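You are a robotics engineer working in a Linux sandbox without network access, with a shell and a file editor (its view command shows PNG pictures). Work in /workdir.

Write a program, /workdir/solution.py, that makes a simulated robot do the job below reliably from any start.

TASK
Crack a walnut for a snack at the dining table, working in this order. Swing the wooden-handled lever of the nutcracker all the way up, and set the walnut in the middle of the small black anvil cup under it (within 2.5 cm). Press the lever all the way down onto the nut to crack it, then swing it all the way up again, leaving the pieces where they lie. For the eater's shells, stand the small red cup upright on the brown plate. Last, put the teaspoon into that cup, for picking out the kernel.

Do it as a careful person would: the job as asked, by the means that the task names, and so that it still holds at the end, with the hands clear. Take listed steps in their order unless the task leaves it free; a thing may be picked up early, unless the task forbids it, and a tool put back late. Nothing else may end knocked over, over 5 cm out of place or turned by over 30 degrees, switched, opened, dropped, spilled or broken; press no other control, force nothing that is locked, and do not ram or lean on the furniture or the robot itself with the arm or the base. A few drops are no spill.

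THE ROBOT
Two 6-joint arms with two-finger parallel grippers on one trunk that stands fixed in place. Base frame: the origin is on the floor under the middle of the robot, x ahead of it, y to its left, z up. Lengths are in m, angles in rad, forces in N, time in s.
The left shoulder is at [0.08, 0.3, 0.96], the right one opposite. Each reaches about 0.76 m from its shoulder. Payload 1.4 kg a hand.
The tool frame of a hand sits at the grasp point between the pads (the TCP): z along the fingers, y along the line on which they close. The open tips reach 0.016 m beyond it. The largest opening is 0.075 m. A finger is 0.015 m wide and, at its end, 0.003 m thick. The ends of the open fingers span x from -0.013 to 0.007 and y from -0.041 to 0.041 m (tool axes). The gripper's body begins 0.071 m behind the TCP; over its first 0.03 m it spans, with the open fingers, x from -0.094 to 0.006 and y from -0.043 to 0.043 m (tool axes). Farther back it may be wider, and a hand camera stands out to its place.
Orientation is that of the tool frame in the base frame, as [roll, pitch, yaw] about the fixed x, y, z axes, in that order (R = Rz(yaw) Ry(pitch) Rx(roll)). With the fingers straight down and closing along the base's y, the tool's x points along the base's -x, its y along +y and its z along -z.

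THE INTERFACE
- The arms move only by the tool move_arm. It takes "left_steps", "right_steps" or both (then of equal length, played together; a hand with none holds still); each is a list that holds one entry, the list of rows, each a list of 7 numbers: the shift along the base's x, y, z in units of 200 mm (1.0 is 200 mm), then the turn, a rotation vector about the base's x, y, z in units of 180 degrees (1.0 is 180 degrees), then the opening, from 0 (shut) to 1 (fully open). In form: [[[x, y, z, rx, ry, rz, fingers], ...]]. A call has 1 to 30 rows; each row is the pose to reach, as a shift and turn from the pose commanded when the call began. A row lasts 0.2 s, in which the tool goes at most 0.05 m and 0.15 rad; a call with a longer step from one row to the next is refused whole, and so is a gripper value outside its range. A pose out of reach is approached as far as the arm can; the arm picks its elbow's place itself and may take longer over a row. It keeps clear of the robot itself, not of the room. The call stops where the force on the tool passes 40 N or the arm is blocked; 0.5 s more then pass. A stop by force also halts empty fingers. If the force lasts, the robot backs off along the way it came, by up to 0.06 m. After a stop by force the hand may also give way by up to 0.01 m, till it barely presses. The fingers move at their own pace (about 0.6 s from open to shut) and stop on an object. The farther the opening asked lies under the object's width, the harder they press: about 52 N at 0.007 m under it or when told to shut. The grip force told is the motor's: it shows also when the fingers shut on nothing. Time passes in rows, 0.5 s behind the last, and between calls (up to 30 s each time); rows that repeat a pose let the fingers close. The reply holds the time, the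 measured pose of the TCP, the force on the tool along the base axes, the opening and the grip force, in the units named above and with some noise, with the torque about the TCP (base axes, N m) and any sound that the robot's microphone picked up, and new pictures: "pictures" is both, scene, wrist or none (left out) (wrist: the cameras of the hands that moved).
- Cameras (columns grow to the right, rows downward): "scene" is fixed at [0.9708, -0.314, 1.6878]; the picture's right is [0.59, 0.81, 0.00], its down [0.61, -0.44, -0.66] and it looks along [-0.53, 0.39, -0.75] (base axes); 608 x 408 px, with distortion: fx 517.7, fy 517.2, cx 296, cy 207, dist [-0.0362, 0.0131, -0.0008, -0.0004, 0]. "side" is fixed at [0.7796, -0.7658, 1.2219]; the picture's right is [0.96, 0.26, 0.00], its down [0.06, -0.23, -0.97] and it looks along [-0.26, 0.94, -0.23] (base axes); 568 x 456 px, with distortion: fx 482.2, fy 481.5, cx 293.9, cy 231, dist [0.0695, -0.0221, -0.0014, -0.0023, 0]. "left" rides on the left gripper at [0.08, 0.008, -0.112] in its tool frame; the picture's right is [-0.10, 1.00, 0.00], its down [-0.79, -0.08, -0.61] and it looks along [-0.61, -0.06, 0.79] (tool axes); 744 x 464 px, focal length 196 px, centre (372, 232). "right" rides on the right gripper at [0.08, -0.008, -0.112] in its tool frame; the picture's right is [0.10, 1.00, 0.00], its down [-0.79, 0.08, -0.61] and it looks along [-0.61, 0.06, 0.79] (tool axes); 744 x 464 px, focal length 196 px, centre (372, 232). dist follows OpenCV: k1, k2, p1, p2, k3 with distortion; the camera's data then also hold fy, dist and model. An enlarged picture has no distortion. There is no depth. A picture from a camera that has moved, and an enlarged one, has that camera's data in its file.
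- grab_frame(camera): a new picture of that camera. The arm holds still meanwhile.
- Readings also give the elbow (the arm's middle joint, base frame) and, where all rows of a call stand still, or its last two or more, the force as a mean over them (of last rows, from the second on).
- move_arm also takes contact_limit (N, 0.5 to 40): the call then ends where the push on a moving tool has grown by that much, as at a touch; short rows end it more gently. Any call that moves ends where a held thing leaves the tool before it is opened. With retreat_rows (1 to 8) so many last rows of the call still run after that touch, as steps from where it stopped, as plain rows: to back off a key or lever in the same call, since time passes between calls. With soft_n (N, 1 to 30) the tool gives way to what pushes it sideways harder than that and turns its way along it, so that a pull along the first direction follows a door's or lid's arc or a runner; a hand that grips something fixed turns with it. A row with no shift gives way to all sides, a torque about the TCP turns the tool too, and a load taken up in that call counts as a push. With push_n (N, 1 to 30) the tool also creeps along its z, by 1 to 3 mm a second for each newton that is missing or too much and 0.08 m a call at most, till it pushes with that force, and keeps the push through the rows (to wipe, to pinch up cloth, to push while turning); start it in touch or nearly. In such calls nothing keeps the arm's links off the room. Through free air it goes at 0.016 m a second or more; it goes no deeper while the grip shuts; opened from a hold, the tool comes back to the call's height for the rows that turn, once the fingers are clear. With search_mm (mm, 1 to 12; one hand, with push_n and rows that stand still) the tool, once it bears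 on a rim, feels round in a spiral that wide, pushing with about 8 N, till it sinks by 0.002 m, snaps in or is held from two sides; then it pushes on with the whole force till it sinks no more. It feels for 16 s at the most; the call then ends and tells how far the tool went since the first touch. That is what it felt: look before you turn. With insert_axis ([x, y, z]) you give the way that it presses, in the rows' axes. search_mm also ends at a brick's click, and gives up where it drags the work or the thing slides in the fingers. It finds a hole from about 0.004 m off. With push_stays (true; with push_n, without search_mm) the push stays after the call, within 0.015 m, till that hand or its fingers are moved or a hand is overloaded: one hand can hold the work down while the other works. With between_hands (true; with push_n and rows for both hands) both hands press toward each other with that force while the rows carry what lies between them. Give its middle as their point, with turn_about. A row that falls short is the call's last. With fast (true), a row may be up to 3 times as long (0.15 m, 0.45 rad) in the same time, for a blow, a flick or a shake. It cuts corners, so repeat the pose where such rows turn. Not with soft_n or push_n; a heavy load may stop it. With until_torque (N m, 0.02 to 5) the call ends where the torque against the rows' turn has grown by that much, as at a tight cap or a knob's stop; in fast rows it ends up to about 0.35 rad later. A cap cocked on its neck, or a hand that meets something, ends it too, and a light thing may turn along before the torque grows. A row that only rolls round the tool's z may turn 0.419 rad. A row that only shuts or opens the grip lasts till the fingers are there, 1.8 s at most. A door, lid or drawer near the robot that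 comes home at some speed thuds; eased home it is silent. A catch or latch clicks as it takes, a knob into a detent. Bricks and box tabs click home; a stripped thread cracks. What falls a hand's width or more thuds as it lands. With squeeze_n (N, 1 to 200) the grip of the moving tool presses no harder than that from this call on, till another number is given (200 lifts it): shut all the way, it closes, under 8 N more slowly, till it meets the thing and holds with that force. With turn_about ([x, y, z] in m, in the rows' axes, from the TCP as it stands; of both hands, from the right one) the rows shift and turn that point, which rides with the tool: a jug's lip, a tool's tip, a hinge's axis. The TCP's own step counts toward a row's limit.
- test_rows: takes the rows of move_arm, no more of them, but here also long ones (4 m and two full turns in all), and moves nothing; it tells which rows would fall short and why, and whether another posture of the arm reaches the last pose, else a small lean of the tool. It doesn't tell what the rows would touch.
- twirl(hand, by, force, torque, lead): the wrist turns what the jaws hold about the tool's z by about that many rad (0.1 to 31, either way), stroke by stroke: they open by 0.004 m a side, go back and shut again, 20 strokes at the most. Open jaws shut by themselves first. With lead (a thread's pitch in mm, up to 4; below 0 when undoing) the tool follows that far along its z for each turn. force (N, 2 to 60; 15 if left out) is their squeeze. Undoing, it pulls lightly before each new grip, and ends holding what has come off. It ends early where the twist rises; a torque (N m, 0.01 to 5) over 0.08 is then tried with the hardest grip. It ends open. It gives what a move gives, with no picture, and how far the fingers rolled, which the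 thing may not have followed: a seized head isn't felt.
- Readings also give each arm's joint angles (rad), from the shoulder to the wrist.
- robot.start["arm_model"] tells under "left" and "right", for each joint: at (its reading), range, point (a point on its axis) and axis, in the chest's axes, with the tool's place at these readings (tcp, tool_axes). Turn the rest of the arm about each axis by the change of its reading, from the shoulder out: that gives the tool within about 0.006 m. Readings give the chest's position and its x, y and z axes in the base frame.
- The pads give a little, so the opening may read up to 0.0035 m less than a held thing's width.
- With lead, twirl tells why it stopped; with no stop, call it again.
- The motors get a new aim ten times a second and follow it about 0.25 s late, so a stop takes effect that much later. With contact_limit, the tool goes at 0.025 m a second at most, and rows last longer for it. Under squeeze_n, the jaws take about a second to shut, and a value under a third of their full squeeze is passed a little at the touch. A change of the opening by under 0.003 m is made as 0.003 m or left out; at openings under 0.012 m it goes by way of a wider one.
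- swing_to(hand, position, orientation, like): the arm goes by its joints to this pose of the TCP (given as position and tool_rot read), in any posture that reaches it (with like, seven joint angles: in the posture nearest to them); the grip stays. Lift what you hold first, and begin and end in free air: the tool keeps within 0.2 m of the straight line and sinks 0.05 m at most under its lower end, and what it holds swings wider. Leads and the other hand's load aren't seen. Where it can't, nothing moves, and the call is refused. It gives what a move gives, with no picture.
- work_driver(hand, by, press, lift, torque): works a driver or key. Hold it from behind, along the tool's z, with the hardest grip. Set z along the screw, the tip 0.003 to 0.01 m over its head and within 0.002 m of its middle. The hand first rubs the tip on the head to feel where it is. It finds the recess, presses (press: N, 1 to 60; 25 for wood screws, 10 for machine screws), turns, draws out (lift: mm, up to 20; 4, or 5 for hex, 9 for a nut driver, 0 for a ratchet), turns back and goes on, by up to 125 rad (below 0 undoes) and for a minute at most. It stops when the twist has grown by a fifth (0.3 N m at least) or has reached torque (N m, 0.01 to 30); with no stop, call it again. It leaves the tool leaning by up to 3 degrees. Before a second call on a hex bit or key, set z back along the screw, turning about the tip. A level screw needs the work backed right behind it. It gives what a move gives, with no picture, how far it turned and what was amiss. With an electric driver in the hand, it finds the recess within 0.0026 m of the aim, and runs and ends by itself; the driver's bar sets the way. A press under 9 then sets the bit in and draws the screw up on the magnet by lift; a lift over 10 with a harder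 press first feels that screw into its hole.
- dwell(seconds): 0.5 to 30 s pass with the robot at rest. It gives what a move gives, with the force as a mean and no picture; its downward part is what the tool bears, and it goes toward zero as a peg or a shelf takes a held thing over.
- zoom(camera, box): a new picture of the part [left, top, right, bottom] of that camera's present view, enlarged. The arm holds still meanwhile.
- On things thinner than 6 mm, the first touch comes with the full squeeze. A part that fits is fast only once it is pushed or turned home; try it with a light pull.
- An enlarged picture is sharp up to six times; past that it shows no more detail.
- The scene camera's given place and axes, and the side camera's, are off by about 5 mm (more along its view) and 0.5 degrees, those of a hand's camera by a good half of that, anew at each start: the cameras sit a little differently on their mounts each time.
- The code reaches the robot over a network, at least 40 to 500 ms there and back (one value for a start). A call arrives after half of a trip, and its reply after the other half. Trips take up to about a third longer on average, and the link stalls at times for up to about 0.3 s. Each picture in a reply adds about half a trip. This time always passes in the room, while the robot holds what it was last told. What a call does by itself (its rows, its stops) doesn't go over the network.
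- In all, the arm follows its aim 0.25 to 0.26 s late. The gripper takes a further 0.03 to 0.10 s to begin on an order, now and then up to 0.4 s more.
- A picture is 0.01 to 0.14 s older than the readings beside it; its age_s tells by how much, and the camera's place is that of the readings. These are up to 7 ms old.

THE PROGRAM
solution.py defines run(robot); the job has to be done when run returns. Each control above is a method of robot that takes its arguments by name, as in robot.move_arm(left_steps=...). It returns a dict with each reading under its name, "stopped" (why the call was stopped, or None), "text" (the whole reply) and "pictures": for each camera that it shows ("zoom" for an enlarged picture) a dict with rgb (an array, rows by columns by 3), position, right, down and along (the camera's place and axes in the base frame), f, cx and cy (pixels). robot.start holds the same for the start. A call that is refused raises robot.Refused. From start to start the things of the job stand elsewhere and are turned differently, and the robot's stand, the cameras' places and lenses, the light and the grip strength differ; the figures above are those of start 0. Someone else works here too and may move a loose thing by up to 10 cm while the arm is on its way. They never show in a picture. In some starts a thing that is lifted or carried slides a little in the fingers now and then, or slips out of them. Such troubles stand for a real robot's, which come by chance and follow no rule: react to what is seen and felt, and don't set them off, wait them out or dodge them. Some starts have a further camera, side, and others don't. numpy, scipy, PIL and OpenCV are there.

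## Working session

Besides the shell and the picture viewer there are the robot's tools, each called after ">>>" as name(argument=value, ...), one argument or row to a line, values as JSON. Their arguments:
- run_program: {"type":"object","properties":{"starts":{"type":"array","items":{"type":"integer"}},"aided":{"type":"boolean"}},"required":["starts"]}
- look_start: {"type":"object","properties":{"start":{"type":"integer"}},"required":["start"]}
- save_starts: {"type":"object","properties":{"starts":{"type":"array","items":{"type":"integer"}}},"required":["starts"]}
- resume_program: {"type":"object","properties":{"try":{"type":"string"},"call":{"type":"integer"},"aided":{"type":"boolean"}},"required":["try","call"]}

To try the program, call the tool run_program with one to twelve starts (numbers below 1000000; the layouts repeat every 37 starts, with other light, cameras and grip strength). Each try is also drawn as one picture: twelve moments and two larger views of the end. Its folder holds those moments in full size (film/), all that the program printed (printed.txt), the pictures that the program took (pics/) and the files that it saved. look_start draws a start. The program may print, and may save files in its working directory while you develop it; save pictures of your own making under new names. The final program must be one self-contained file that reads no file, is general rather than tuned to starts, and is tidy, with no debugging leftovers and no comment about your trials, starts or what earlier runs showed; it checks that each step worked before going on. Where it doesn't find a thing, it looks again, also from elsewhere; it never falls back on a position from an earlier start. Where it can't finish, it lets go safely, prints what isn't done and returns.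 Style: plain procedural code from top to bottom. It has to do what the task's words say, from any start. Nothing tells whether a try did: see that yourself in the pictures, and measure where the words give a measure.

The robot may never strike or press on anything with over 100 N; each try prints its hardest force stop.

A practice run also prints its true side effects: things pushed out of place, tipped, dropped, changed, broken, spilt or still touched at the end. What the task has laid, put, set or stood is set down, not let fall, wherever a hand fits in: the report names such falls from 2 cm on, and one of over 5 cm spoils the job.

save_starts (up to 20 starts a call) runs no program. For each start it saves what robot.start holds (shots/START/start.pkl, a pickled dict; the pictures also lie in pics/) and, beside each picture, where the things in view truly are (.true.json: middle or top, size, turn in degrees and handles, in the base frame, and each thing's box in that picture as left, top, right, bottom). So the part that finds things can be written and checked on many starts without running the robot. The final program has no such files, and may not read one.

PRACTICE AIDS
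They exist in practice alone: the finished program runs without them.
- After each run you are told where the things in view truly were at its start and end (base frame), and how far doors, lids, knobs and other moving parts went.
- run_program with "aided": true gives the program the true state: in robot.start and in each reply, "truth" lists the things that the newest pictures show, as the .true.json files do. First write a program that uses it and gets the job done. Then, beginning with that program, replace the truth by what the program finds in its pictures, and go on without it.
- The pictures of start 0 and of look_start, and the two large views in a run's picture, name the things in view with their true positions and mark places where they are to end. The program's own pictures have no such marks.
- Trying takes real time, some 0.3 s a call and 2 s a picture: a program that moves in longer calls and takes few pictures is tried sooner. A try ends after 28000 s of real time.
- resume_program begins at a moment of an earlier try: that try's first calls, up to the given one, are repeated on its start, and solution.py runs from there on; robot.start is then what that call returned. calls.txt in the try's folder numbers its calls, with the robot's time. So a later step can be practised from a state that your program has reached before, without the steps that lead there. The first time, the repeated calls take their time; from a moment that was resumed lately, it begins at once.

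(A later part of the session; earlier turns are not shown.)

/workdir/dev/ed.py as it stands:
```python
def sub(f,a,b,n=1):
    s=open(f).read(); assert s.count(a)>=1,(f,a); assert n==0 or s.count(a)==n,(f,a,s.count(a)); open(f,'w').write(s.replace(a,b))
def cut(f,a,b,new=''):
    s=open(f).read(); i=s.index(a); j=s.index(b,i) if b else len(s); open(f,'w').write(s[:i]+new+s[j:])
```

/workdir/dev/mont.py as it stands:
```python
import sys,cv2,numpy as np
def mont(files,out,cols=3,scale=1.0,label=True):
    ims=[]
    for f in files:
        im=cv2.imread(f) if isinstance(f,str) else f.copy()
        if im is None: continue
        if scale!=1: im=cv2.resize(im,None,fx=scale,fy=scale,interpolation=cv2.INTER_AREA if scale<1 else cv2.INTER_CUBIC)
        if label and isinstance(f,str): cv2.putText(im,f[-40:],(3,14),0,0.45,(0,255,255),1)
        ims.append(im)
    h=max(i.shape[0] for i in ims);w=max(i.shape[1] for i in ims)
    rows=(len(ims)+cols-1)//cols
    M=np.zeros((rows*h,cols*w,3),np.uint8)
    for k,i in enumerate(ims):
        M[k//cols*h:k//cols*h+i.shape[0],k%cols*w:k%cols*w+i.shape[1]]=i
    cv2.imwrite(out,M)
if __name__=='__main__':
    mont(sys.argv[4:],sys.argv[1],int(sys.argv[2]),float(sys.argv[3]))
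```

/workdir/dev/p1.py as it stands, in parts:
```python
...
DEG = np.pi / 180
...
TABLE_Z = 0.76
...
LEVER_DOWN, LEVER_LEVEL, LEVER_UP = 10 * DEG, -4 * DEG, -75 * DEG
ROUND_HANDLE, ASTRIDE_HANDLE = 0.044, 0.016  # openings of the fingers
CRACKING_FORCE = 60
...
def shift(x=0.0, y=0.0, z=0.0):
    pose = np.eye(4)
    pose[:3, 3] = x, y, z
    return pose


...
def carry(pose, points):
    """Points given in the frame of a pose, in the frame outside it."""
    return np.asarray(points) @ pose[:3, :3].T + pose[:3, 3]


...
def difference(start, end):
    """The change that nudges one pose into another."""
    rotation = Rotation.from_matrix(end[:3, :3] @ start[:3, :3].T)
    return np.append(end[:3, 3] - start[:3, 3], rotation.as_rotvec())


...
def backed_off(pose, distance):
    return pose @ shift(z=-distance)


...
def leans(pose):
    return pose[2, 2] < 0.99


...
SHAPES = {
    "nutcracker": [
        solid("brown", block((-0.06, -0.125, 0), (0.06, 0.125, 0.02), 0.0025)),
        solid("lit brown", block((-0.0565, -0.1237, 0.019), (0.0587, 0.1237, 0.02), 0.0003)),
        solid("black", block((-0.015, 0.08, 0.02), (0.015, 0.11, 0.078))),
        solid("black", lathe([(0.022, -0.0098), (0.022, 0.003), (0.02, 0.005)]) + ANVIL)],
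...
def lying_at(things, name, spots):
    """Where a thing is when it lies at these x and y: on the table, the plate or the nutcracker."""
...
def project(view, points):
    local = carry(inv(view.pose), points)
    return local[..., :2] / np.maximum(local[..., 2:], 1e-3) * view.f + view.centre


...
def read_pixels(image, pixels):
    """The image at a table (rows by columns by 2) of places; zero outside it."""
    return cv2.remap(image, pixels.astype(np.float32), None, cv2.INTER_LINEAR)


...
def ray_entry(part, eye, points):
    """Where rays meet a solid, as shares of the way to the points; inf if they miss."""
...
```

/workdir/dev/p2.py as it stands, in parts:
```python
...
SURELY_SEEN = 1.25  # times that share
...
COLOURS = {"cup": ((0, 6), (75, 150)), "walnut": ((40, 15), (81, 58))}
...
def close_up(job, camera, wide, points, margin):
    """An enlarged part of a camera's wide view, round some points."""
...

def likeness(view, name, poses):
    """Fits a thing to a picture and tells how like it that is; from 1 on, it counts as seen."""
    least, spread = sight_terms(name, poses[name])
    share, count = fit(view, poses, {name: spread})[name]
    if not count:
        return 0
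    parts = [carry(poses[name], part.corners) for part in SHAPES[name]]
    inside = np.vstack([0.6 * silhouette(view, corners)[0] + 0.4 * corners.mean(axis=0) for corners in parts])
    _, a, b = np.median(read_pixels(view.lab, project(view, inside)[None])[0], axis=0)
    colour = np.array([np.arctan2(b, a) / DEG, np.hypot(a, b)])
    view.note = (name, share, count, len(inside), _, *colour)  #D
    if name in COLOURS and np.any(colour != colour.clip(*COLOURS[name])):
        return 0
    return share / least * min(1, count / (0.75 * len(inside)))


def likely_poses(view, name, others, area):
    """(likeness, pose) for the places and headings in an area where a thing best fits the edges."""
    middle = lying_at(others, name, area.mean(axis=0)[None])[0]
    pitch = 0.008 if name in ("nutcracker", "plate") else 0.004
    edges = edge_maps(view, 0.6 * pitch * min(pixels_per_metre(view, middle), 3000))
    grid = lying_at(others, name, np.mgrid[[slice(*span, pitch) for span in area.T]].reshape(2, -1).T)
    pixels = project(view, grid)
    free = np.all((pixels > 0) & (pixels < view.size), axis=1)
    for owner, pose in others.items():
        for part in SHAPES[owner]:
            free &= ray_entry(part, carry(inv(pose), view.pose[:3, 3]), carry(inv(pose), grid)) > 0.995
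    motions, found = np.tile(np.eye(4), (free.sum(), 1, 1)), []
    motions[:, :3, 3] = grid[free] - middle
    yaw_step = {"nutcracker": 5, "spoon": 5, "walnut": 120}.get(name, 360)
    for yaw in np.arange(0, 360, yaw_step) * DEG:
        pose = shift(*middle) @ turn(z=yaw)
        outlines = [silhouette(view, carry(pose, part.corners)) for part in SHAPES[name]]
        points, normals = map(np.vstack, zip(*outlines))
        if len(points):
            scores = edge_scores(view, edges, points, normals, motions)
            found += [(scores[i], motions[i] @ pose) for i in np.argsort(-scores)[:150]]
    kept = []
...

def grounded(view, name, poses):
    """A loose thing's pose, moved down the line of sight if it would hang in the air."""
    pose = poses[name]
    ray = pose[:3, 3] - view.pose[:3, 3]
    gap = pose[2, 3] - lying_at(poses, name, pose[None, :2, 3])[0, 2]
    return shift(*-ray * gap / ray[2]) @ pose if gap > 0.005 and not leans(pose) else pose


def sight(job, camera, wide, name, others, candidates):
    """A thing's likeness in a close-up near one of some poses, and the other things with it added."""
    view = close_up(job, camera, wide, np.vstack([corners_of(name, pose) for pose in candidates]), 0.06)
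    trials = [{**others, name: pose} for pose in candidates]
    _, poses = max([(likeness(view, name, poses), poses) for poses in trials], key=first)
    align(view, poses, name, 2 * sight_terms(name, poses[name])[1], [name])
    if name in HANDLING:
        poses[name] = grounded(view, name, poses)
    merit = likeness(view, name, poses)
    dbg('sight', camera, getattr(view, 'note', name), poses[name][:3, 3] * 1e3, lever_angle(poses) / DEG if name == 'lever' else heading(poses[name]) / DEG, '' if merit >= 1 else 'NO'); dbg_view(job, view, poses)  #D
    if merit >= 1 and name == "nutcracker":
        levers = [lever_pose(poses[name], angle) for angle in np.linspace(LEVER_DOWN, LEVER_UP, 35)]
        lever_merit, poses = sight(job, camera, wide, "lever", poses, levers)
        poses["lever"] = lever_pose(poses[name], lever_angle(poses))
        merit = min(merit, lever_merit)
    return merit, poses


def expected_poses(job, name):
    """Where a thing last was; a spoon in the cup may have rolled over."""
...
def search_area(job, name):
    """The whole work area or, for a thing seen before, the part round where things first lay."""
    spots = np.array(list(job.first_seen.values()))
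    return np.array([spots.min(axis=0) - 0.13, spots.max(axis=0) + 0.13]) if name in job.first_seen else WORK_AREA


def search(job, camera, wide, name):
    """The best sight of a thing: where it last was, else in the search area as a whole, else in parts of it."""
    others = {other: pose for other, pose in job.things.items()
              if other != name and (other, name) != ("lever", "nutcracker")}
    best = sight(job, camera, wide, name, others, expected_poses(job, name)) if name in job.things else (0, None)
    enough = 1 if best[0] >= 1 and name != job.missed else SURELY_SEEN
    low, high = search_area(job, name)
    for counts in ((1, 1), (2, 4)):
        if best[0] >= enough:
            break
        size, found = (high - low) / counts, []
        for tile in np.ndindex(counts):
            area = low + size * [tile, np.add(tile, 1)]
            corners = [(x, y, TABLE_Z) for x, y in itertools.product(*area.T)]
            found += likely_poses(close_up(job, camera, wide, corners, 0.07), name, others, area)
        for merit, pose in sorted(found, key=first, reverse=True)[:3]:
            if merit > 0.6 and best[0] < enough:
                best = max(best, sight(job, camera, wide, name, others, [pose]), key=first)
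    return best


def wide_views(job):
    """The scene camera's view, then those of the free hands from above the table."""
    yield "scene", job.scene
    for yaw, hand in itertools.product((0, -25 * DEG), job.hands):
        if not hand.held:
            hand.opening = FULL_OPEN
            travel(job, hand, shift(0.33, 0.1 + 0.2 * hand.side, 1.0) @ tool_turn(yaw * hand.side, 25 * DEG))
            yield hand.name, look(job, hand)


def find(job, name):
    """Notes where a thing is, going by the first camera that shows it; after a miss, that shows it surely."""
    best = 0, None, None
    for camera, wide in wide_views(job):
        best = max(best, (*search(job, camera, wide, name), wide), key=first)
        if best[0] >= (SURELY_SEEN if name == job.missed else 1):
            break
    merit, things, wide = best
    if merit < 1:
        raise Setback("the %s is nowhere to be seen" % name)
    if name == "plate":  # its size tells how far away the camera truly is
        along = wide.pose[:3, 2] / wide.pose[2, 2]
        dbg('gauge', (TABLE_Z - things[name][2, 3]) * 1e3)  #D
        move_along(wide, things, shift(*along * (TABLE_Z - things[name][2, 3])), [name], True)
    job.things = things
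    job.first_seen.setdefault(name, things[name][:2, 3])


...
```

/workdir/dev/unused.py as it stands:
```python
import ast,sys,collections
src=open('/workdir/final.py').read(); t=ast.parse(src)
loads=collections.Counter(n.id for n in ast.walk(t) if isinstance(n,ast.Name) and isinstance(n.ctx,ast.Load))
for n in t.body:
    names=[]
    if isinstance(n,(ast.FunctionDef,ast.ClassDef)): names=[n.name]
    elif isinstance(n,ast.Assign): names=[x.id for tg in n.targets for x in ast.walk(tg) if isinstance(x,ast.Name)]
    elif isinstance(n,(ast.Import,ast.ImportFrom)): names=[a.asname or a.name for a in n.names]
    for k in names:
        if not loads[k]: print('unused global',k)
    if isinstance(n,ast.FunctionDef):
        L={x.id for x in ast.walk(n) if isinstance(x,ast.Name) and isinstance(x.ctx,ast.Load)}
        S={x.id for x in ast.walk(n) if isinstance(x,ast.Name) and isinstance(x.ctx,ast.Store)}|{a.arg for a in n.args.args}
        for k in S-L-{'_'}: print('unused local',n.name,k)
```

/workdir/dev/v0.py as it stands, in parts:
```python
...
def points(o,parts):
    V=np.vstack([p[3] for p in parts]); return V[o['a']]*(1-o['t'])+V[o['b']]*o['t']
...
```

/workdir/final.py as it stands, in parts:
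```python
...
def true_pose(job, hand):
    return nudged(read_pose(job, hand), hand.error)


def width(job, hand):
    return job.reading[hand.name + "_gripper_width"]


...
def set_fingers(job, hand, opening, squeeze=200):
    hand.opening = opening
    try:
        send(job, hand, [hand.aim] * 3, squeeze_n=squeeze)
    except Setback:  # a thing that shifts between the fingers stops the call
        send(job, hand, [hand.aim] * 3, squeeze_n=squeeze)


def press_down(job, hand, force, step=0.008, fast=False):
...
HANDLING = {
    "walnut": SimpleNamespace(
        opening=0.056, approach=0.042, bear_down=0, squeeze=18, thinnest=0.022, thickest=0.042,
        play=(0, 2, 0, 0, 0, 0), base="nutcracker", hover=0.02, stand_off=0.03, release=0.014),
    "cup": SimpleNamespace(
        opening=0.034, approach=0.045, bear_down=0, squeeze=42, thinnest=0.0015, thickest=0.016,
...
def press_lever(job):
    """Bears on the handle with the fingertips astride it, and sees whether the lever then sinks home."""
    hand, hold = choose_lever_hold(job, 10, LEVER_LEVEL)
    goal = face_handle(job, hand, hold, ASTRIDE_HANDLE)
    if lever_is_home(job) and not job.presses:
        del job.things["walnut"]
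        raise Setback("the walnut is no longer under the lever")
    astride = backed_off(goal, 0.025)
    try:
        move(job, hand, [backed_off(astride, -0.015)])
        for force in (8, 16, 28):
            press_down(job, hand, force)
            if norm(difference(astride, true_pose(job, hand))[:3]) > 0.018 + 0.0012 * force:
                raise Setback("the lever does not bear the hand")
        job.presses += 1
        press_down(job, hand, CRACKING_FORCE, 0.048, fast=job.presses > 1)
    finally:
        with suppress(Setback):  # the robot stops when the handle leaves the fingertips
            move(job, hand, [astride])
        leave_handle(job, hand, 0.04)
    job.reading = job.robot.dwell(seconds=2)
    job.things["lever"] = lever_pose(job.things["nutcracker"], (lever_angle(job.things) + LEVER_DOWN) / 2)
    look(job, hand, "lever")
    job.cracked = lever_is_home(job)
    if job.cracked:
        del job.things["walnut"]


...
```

```bash
cd /workdir/runs && for d in 013_* 015_* 023_*; do if [ -f $d/dbg.txt ] && grep -q " press " $d/dbg.txt; then echo "$d: $(grep -E ' press [0-9]|STOP.*limit|cracked' $d/dbg.txt | sed -E 's/.*limit at ([0-9]+) N.*/STOP\1/; s/^[0-9]+ press ([0-9.]+) .*,([-0-9.]+)\) (.*)$/\1:\2@\3/; s/^[0-9]+ cracked (.).*/\1/' | tr '\n' ' ' | cut -c1-330)"; fi; done; for d in 01[6-9]_* 02[0-2]_* 02[4-6]_*; do echo "== $d $(ls $d | tr '\n' ' ')"; done; for d in 02[4-6]_*; do echo == $d; cat $d/printed.txt | cut -c1-200 | head -24; cat $d/dbg.txt 2>/dev/null | grep -E "press|STOP|crack" | cut -c1-120 | head -12; done
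```

```text
013_start1: 6:4.2@6.1 12:9.8@6.9 20:17.4@7.5 27:23.3@8.8 32:29@8.8 20:22.5@8.5 10:11.1@8.1 
013_start20: 6:3.8@5.8 12:9.6@6.4 20:18.1@6.9 27:24.9@7.1 32:28.5@7.3 20:22.8@7.1 10:11.5@6.7 
013_start6: 6:3.9@5.4 12:9.6@6.2 20:17.8@6.6 27:24.2@6.9 32:30.8@7.1 20:23.2@7 10:11.7@6.6 
015_start0: 6:3.5@5.4 12:9.8@6 20:17.7@6.4 27:25.1@6.6 32:28.7@6.8 20:22.2@6.7 10:11.4@6.3 
015_start2: STOP52 6:4@5.5 12:10@6.1 20:19.9@6.6 27:25.4@6.8 32:30.7@7.1 20:22.7@6.8 10:13@6.4 
015_start20: 6:3.3@5.4 12:9.5@6.3 20:17.3@6.8 27:24.3@7.1 32:28.8@7.2 20:21.8@7 10:11.6@6.7 
023_start3: 27.1:25.4@7 F 30:28.1@7.2 F 33:30@7.4 F 36:29.6@7.2 F STOP46 STOP40 STOP40 STOP42 STOP41 STOP40 STOP40 STOP41 STOP40 
023_start35: 27.1:25.7@6.8 F 30:27.3@6.9 F 33:29.7@6.9 F 36:32.7@7 F STOP40 STOP41 STOP40 STOP40 STOP42 STOP40 STOP64 STOP40 STOP42 STOP40 STOP40 
023_start7: 27.1:26.1@6.9 F 30:27.7@7.1 F 33:30.6@7.3 F 36:33.2@7.4 T 
023_start8: 27.1:25.8@7.1 F 30:27.5@7.2 F 33:31.6@7.4 F STOP40 STOP41 STOP40 STOP40 STOP41 STOP41 STOP42 STOP42 STOP40 STOP41 STOP44 STOP46 
== 016_start2 calls.txt film film.png printed.txt solution.py 
== 017_start0 calls.txt film film.png printed.txt solution.py 
== 018_start2 calls.txt film film.png printed.txt solution.py 
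== 019_start2 calls.txt dbg.txt film film.png log.pkl printed.txt solution.py 
== 020_start0 calls.txt dbg.txt film film.png log.pkl printed.txt solution.py 
== 021_start0 calls.txt dbg.txt film film.png log.pkl printed.txt solution.py 
== 022_start2 calls.txt dbg.txt film film.png log.pkl printed.txt solution.py 
== 024_start35 calls.txt dbg.txt film film.png log.pkl near pics printed.txt solution.py 
== 025_start35 calls.txt dbg.txt film film.png log.pkl near pics printed.txt solution.py 
== 026_start35 calls.txt dbg.txt film film.png log.pkl near pics printed.txt solution.py 
== 024_start35
start 164.5 [0.5987, -0.1903, 0.8167] [-3.5, -0.6, 1.5] 0.0205 4.9 0.805 0
over 174.3 [0.5892, -0.174, 0.8513] [5.0, 1.3, -1.6] 0.0137 4.9 0.805 0
6 176.6 [0.5728, -0.1804, 0.8336] [-2.9, -0.9, 2.0] 0.0137 5.0 0.805 0
12 179.3 [0.5359, -0.1952, 0.7876] [-1.0, 0.5, 1.6] 0.0137 5.0 0.805 0
20 182.9 [0.527, -0.1987, 0.7757] [-0.8, 0.0, 16.5] 0.0137 5.0 0.805 0
30 185.3 [0.5236, -0.1991, 0.7693] [1.2, 0.1, 26.6] 0.0137 5.0 0.805 0
stopped in row 10 (right hand): the force on the tool passed its limit at 40 N (the readings are from after the stop); the commanded pose is now the measured one
stop 188.1 [0.5274, -0.1964, 0.7781] [-4.9, -1.7, 4.3] 0.0137 5.0 0.805 0
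swung 188.9 [0.5284, -0.1964, 0.7814] [-0.8, -0.2, 0.4] 0.0137 5.0 0.805 0
['chest axes: [[1.0, 0.0, 0.0], [0.0, 1.0, 0.0], [0.0, 0.0, 1.0]]', 'stops so far: 1, the hardest at 40 N']
[ 2.58511214  1.90846472 11.32981769  0.45127669 -1.3305376   0.06029903]
left 195.8 [0.5769, -0.1804, 0.8754] [1.3, 0.3, -1.8] 0.0137 5.0 0.805 0
14 STOP stopped in row 10 (right hand): the force on the tool passed its limit at 40 N (the readings are from after the 
== 025_start35
start 164.5 [0.5987, -0.1903, 0.8167] [-3.5, -0.6, 1.5] 0.0205 4.9 0.805 0
over 174.4 [0.5877, -0.1745, 0.8515] [11.3, 2.1, -1.5] 0.0157 4.9 0.805 0
seated 175.9 [0.5929, -0.1729, 0.8417] [-7.3, -1.9, 1.4] 0.0158 5.6 0.805 0
10 178.8 [0.5912, -0.1746, 0.836] [3.9, 1.0, 8.4] 0.0158 6.2 0.805 0
20 181.7 [0.5896, -0.1765, 0.8295] [0.0, 0.0, 18.2] 0.016 6.5 0.805 0
30 184.5 [0.5857, -0.1765, 0.8181] [-1.1, 0.2, 25.8] 0.0162 6.7 0.804 0
stopped in row 13 (right hand): the force on the tool passed its limit at 40 N (the readings are from after the stop); the commanded pose is now the measured one
stop 188.3 [0.5915, -0.1732, 0.8356] [-11.9, -2.3, 6.3] 0.0164 6.0 0.805 0
swung 189.2 [0.5926, -0.1726, 0.8415] [1.0, -0.3, 2.5] 0.016 5.8 0.805 0
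['chest axes: [[1.0, 0.0, 0.0001], [0.0, 1.0, 0.0], [-0.0001, 0.0, 1.0]]', 'stops so far: 1, the hardest at 40 N']
[ 3.18511214 -0.19153528 11.42981769 -0.34889653 -1.23297331  0.23077702]
left 194.8 [0.5756, -0.1781, 0.8738] [0.3, -0.6, -2.0] 0.0157 10.0 -99.985 0
16 STOP stopped in row 13 (right hand): the force on the tool passed its limit at 40 N (the readings are from after the 
== 026_start35
start 164.5 [0.5987, -0.1903, 0.8167] [-3.5, -0.6, 1.5] 0.0205 4.9 0.805 0
over 176.3 [0.5888, -0.1743, 0.8525] [0.8, -0.1, -1.9] 0.0157 4.9 0.805 0
seated 178.0 [0.593, -0.1734, 0.8422] [-7.7, -1.2, 3.1] 0.0157 5.7 0.805 0
10 180.9 [0.591, -0.1747, 0.836] [3.5, 0.4, 8.8] 0.0158 6.2 0.805 0
20 183.8 [0.5889, -0.176, 0.8294] [0.4, -0.5, 17.1] 0.016 6.5 0.805 0
30 186.6 [0.5858, -0.1772, 0.8179] [-0.5, 0.4, 26.4] 0.0162 6.7 0.804 0
stopped in row 5 (right hand): the force on the tool passed its limit at 42 N (the readings are from after the stop); the commanded pose is now the measured one
stop 188.7 [0.5912, -0.1731, 0.8354] [-11.7, -2.5, 7.3] 0.0162 6.0 0.805 0
swung 189.5 [0.5926, -0.1732, 0.8412] [1.0, -1.0, 2.6] 0.016 5.8 0.805 0
['chest axes: [[1.0, 0.0, 0.0001], [0.0, 1.0, 0.0], [-0.0001, 0.0, 1.0]]', 'stops so far: 1, the hardest at 42 N']
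[ 2.18511214  0.10846472  7.32981769 -0.21971535 -0.95547993  0.21315407]
left 195.2 [0.5774, -0.1777, 0.8794] [0.8, 0.2, -1.1] 0.0157 10.0 -99.985 0
18 STOP stopped in row 5 (right hand): the force on the tool passed its limit at 42 N (the readings are from after the s
```

```bash
cd /workdir && grep -E "sight [a-z]* \(walnut|=====|SETBACK" runs/034_start159/dbg.txt | cut -c1-130 | head -40; ls runs/034_start159/fit | head -40 | tr '\n' ' '
```

```text
13 sight scene (walnut,0.563,67,67,49.4,63.4,11.3) [497.1 128.8 774.5] 105 NO
14 sight scene (walnut,0.476,67,67,53,66.2,34.1) [761.7 -480.3 774.5] 99.8 
15 sight scene (walnut,0.783,68,68,61.3,64.9,42.4) [455.5 -22.1 774.5] 3.82 
15 ===== raise the lever
38 sight scene (walnut,0.741,48,68,42,56.4,12.9) [455.6 -22.2 774.5] 1.89 NO
48 sight scene (walnut,0.495,52,68,40.4,49.2,27.1) [649.8 -169.0 774.5] -86.5 
49 sight scene (walnut,0.214,69,69,33,45.5,22.7) [636.4 301.4 793.7] -161 NO
50 sight scene (walnut,0.227,67,67,34.6,50.9,26.9) [575.0 -162.2 794.5] -1.76 NO
50 ===== place the walnut
63 SETBACK the right hand met something on its way
70 sight scene (walnut,0.513,48,67,40.3,49.4,24.8) [645.5 -170.6 774.5] -40.4 
70 ===== place the walnut
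82 SETBACK the right hand met something on its way
89 sight scene (walnut,0.549,48,68,39.9,50,25.3) [646.7 -171.7 774.5] -12.8 
89 ===== place the walnut
91 SETBACK the walnut is not where it was seen before
98 sight scene (walnut,0.57,48,68,40,49.9,25.1) [646.8 -171.7 774.5] -11.8 
108 sight scene (walnut,0.449,54,68,40,54.3,31.3) [651.2 -168.7 774.5] -100 NO
109 sight scene (walnut,0.228,67,67,34.7,50.8,26.7) [575.1 -162.2 794.5] -4.4 NO
110 sight scene (walnut,0.215,69,69,33.1,45.6,22.9) [633.2 300.0 793.1] -157 NO
114 sight left (walnut,0.569,29,68,35.1,53.4,23.4) [633.7 -165.6 774.5] -4.09 NO
116 sight left (walnut,0.625,73,73,58.7,65.4,33.1) [451.6 -22.0 774.5] -179 
117 ===== place the walnut
155 sight scene (walnut,0.834,69,68,61,65.5,44.2) [600.8 -7.7 805.5] -137 
155 ===== crack the walnut
174 ===== crack the walnut
198 ===== raise the lever
217 ===== place the cup
251 ===== place the spoon
004.jpg 005.jpg 007.jpg 009.jpg 011.jpg 013.jpg 014.jpg 015.jpg 018.jpg 020.jpg 033.jpg 034.jpg 035.jpg 036.jpg 037.jpg 038.jpg 048.jpg 049.jpg 050.jpg 052.jpg 054.jpg 065.jpg 066.jpg 067.jpg 068.jpg 069.jpg 070.jpg 072.jpg 074.jpg 084.jpg 085.jpg 086.jpg 087.jpg 088.jpg 089.jpg 091.jpg 093.jpg 094.jpg 095.jpg 096.jpg 
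```

```bash
cd /workdir && F=runs/034_start159/fit; python dev/mont.py /tmp/m.png 2 0.9 $F/038.jpg $F/048.jpg $F/052.jpg runs/034_start152/fit/085.jpg
```

```text
(no output)
```

View /tmp/m.png

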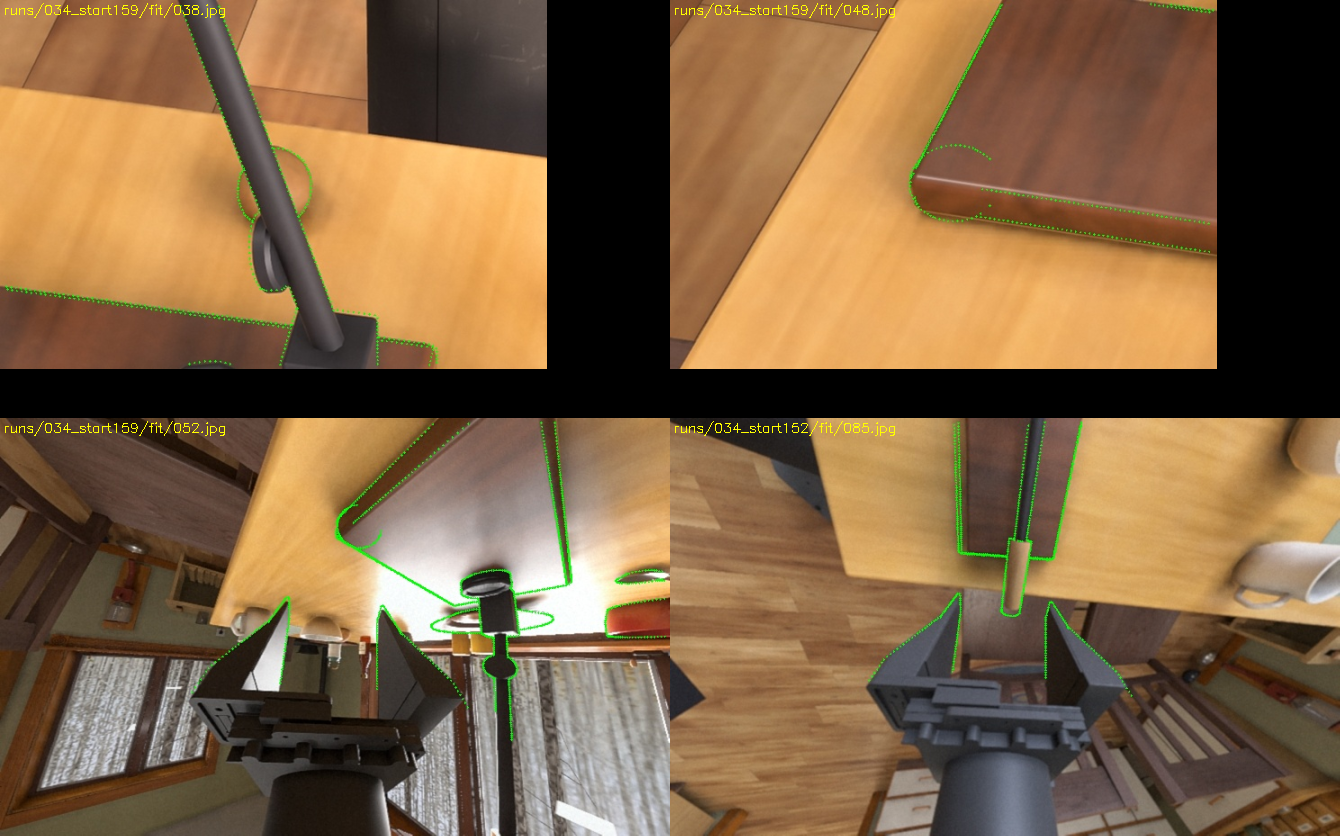

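```bash
cd /workdir/dev && sed -n '/^def likeness(/,/^def likely_poses/p' p2.py | cut -c1-140 && cat > e3.py <<'EOF'
from ed import *
sub('p1.py','ROUND_HANDLE, ASTRIDE_HANDLE = 0.044, 0.016','ROUND_HANDLE, ASTRIDE_HANDLE = 0.044, 0.012')
sub('p5.py','astride = backed_off(goal, 0.025)','astride = backed_off(goal, 0.026)')
sub('p5.py','''            if norm(difference(astride, true_pose(job, hand))[:3]) > 0.018 + 0.0012 * force:
''','''            strayed = norm(difference(astride, true_pose(job, hand))[:3])
            if strayed > 0.018 + 0.0012 * force or width(job, hand) > ASTRIDE_HANDLE + 0.004:
''')
sub('p5.py','''    except Setback:
        set_fingers(job, hand, handling.opening)
''','''    except Setback:
        job.missed = name
        set_fingers(job, hand, handling.opening)
''')
sub('p2.py','''def likeness(view, name, poses):
''','''def in_sight(view, things, points):
    """Which of some points are in a picture and hidden by none of the things."""
    pixels = project(view, points)
    shown = np.all((pixels > 0) & (pixels < view.size), axis=1)
    for name, pose in things.items():
        for part in SHAPES[name]:
            shown &= ray_entry(part, carry(inv(pose), view.pose[:3, 3]), carry(inv(pose), points)) > 0.995
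    return points[shown]


def likeness(view, name, poses):
''')
cut('p2.py','    _, a, b = np.median(read_pixels','    return share / least','''    if name in COLOURS:
        shown = in_sight(view, {other: poses[other] for other in poses if other != name}, inside)
        if not len(shown):
            return 0
        _, a, b = np.median(read_pixels(view.lab, project(view, shown)[None])[0], axis=0)
        colour = np.array([np.arctan2(b, a) / DEG, np.hypot(a, b)])
        view.note = (name, share, count, len(inside), _, *colour)  #D
        if np.any(colour != colour.clip(*COLOURS[name])):
            return 0
    else: view.note = (name, share, count, len(inside))  #D
''')
cut('p2.py','''    pixels = project(view, grid)
    free =''','    yaw_step =','''    grid = in_sight(view, others, grid)
    motions, found = np.tile(np.eye(4), (len(grid), 1, 1)), []
    motions[:, :3, 3] = grid - middle
''')
cut('p2.py','def grounded(','def sight(job','''def gap_under(things, name):
    """How far a loose, flat-lying thing would hang in the air; below zero, it would be sunk into another."""
    pose = things[name]
    if name not in HANDLING or leans(pose):
        return 0
    return pose[2, 3] - lying_at(things, name, pose[None, :2, 3])[0, 2]


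''')
sub('p2.py','''    if name in HANDLING:
        poses[name] = grounded(view, name, poses)
    merit = likeness(view, name, poses)
''','''    ray = poses[name][:3, 3] - view.pose[:3, 3]
    poses[name] = shift(*-ray / ray[2] * max(gap_under(poses, name), 0)) @ poses[name]
    merit = likeness(view, name, poses) * (abs(gap_under(poses, name)) < 0.012)
''')
cut('p2.py','def search(job','def wide_views(','''def search(job, camera, wide, name):
    """The best sight of a thing: where it last was, else in the whole search area, else in parts of it."""
    others = {other: pose for other, pose in job.things.items()
              if other != name and (other, name) != ("lever", "nutcracker")}
    best = 0, None
    if name in job.things:
        best = sight(job, camera, wide, name, others, expected_poses(job, name))
        if best[0] >= 1 and name != job.missed:
            return SURELY_SEEN, best[1]
    low, high = search_area(job, name)
    for counts in ((1, 1), (2, 4)):
        if best[0] >= SURELY_SEEN:
            break
        size, found = (high - low) / counts, []
        for tile in np.ndindex(counts):
            area = low + size * [tile, np.add(tile, 1)]
            corners = [(x, y, TABLE_Z) for x, y in itertools.product(*area.T)]
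            found += likely_poses(close_up(job, camera, wide, corners, 0.07), name, others, area)
        for merit, pose in sorted(found, key=first, reverse=True)[:3]:
            if merit > 0.6:
                best = max(best, sight(job, camera, wide, name, others, [pose]), key=first)
    return best


''')
sub('p2.py','(SURELY_SEEN if name == job.missed else 1)','(SURELY_SEEN if name in HANDLING else 1)')
sub('p2.py','going by the first camera that shows it; after a miss, that shows it surely.','going by the first camera that shows it; a small thing, that shows it surely.')
sub('p2.py','"""Which of some points are in a picture and hidden by none of the things."""','"""Those of some points that are in a picture and hidden by none of the things."""')
EOF
python e3.py && sh build.sh && python unused.py && sed -n '/^def in_sight(/,/^def expected_poses/p' ../final.py
```

```text
def likeness(view, name, poses):
    """Fits a thing to a picture and tells how like it that is; from 1 on, it counts as seen."""
    least, spread = sight_terms(name, poses[name])
    share, count = fit(view, poses, {name: spread})[name]
    if not count:
        return 0
    parts = [carry(poses[name], part.corners) for part in SHAPES[name]]
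    inside = np.vstack([0.6 * silhouette(view, corners)[0] + 0.4 * corners.mean(axis=0) for corners in parts])
    _, a, b = np.median(read_pixels(view.lab, project(view, inside)[None])[0], axis=0)
    colour = np.array([np.arctan2(b, a) / DEG, np.hypot(a, b)])
    view.note = (name, share, count, len(inside), _, *colour)  #D
    if name in COLOURS and np.any(colour != colour.clip(*COLOURS[name])):
        return 0
    return share / least * min(1, count / (0.75 * len(inside)))


def likely_poses(view, name, others, area):
def in_sight(view, things, points):
    """Those of some points that are in a picture and hidden by none of the things."""
    pixels = project(view, points)
    shown = np.all((pixels > 0) & (pixels < view.size), axis=1)
    for name, pose in things.items():
        for part in SHAPES[name]:
            shown &= ray_entry(part, carry(inv(pose), view.pose[:3, 3]), carry(inv(pose), points)) > 0.995
    return points[shown]


def likeness(view, name, poses):
    """Fits a thing to a picture and tells how like it that is; from 1 on, it counts as seen."""
    least, spread = sight_terms(name, poses[name])
    share, count = fit(view, poses, {name: spread})[name]
    if not count:
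        return 0
    parts = [carry(poses[name], part.corners) for part in SHAPES[name]]
    inside = np.vstack([0.6 * silhouette(view, corners)[0] + 0.4 * corners.mean(axis=0) for corners in parts])
    if name in COLOURS:
        shown = in_sight(view, {other: poses[other] for other in poses if other != name}, inside)
        if not len(shown):
            return 0
        _, a, b = np.median(read_pixels(view.lab, project(view, shown)[None])[0], axis=0)
        colour = np.array([np.arctan2(b, a) / DEG, np.hypot(a, b)])
        if np.any(colour != colour.clip(*COLOURS[name])):
            return 0
    return share / least * min(1, count / (0.75 * len(inside)))


def likely_poses(view, name, others, area):
    """(likeness, pose) for the places and headings in an area where a thing best fits the edges."""
    middle = lying_at(others, name, area.mean(axis=0)[None])[0]
    pitch = 0.008 if name in ("nutcracker", "plate") else 0.004
    edges = edge_maps(view, 0.6 * pitch * min(pixels_per_metre(view, middle), 3000))
    grid = lying_at(others, name, np.mgrid[[slice(*span, pitch) for span in area.T]].reshape(2, -1).T)
    grid = in_sight(view, others, grid)
    motions, found = np.tile(np.eye(4), (len(grid), 1, 1)), []
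    motions[:, :3, 3] = grid - middle
    yaw_step = {"nutcracker": 5, "spoon": 5, "walnut": 120}.get(name, 360)
    for yaw in np.arange(0, 360, yaw_step) * DEG:
        pose = shift(*middle) @ turn(z=yaw)
        outlines = [silhouette(view, carry(pose, part.corners)) for part in SHAPES[name]]
        points, normals = map(np.vstack, zip(*outlines))
        if len(points):
            scores = edge_scores(view, edges, points, normals, motions)
            found += [(scores[i], motions[i] @ pose) for i in np.argsort(-scores)[:150]]
    kept = []
    for _, pose in sorted(found, key=first, reverse=True):
        if len(kept) < 6 and not any(
                norm(pose[:3, 3] - other[:3, 3]) < 0.02
                and (yaw_step > 5 or pose[:3, 0] @ other[:3, 0] > 0) for other in kept):
            kept.append(pose)
    trials = [{**others, name: pose} for pose in kept]
    return [(likeness(view, name, poses), poses[name]) for poses in trials]


def gap_under(things, name):
    """How far a loose, flat-lying thing would hang in the air; below zero, it would be sunk into another."""
    pose = things[name]
    if name not in HANDLING or leans(pose):
        return 0
    return pose[2, 3] - lying_at(things, name, pose[None, :2, 3])[0, 2]


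def sight(job, camera, wide, name, others, candidates):
    """A thing's likeness in a close-up near one of some poses, and the other things with it added."""
    view = close_up(job, camera, wide, np.vstack([corners_of(name, pose) for pose in candidates]), 0.06)
    trials = [{**others, name: pose} for pose in candidates]
    _, poses = max([(likeness(view, name, poses), poses) for poses in trials], key=first)
    align(view, poses, name, 2 * sight_terms(name, poses[name])[1], [name])
    ray = poses[name][:3, 3] - view.pose[:3, 3]
    poses[name] = shift(*-ray / ray[2] * max(gap_under(poses, name), 0)) @ poses[name]
    merit = likeness(view, name, poses) * (abs(gap_under(poses, name)) < 0.012)
    if merit >= 1 and name == "nutcracker":
        levers = [lever_pose(poses[name], angle) for angle in np.linspace(LEVER_DOWN, LEVER_UP, 35)]
        lever_merit, poses = sight(job, camera, wide, "lever", poses, levers)
        poses["lever"] = lever_pose(poses[name], lever_angle(poses))
        merit = min(merit, lever_merit)
    return merit, poses


def expected_poses(job, name):
```

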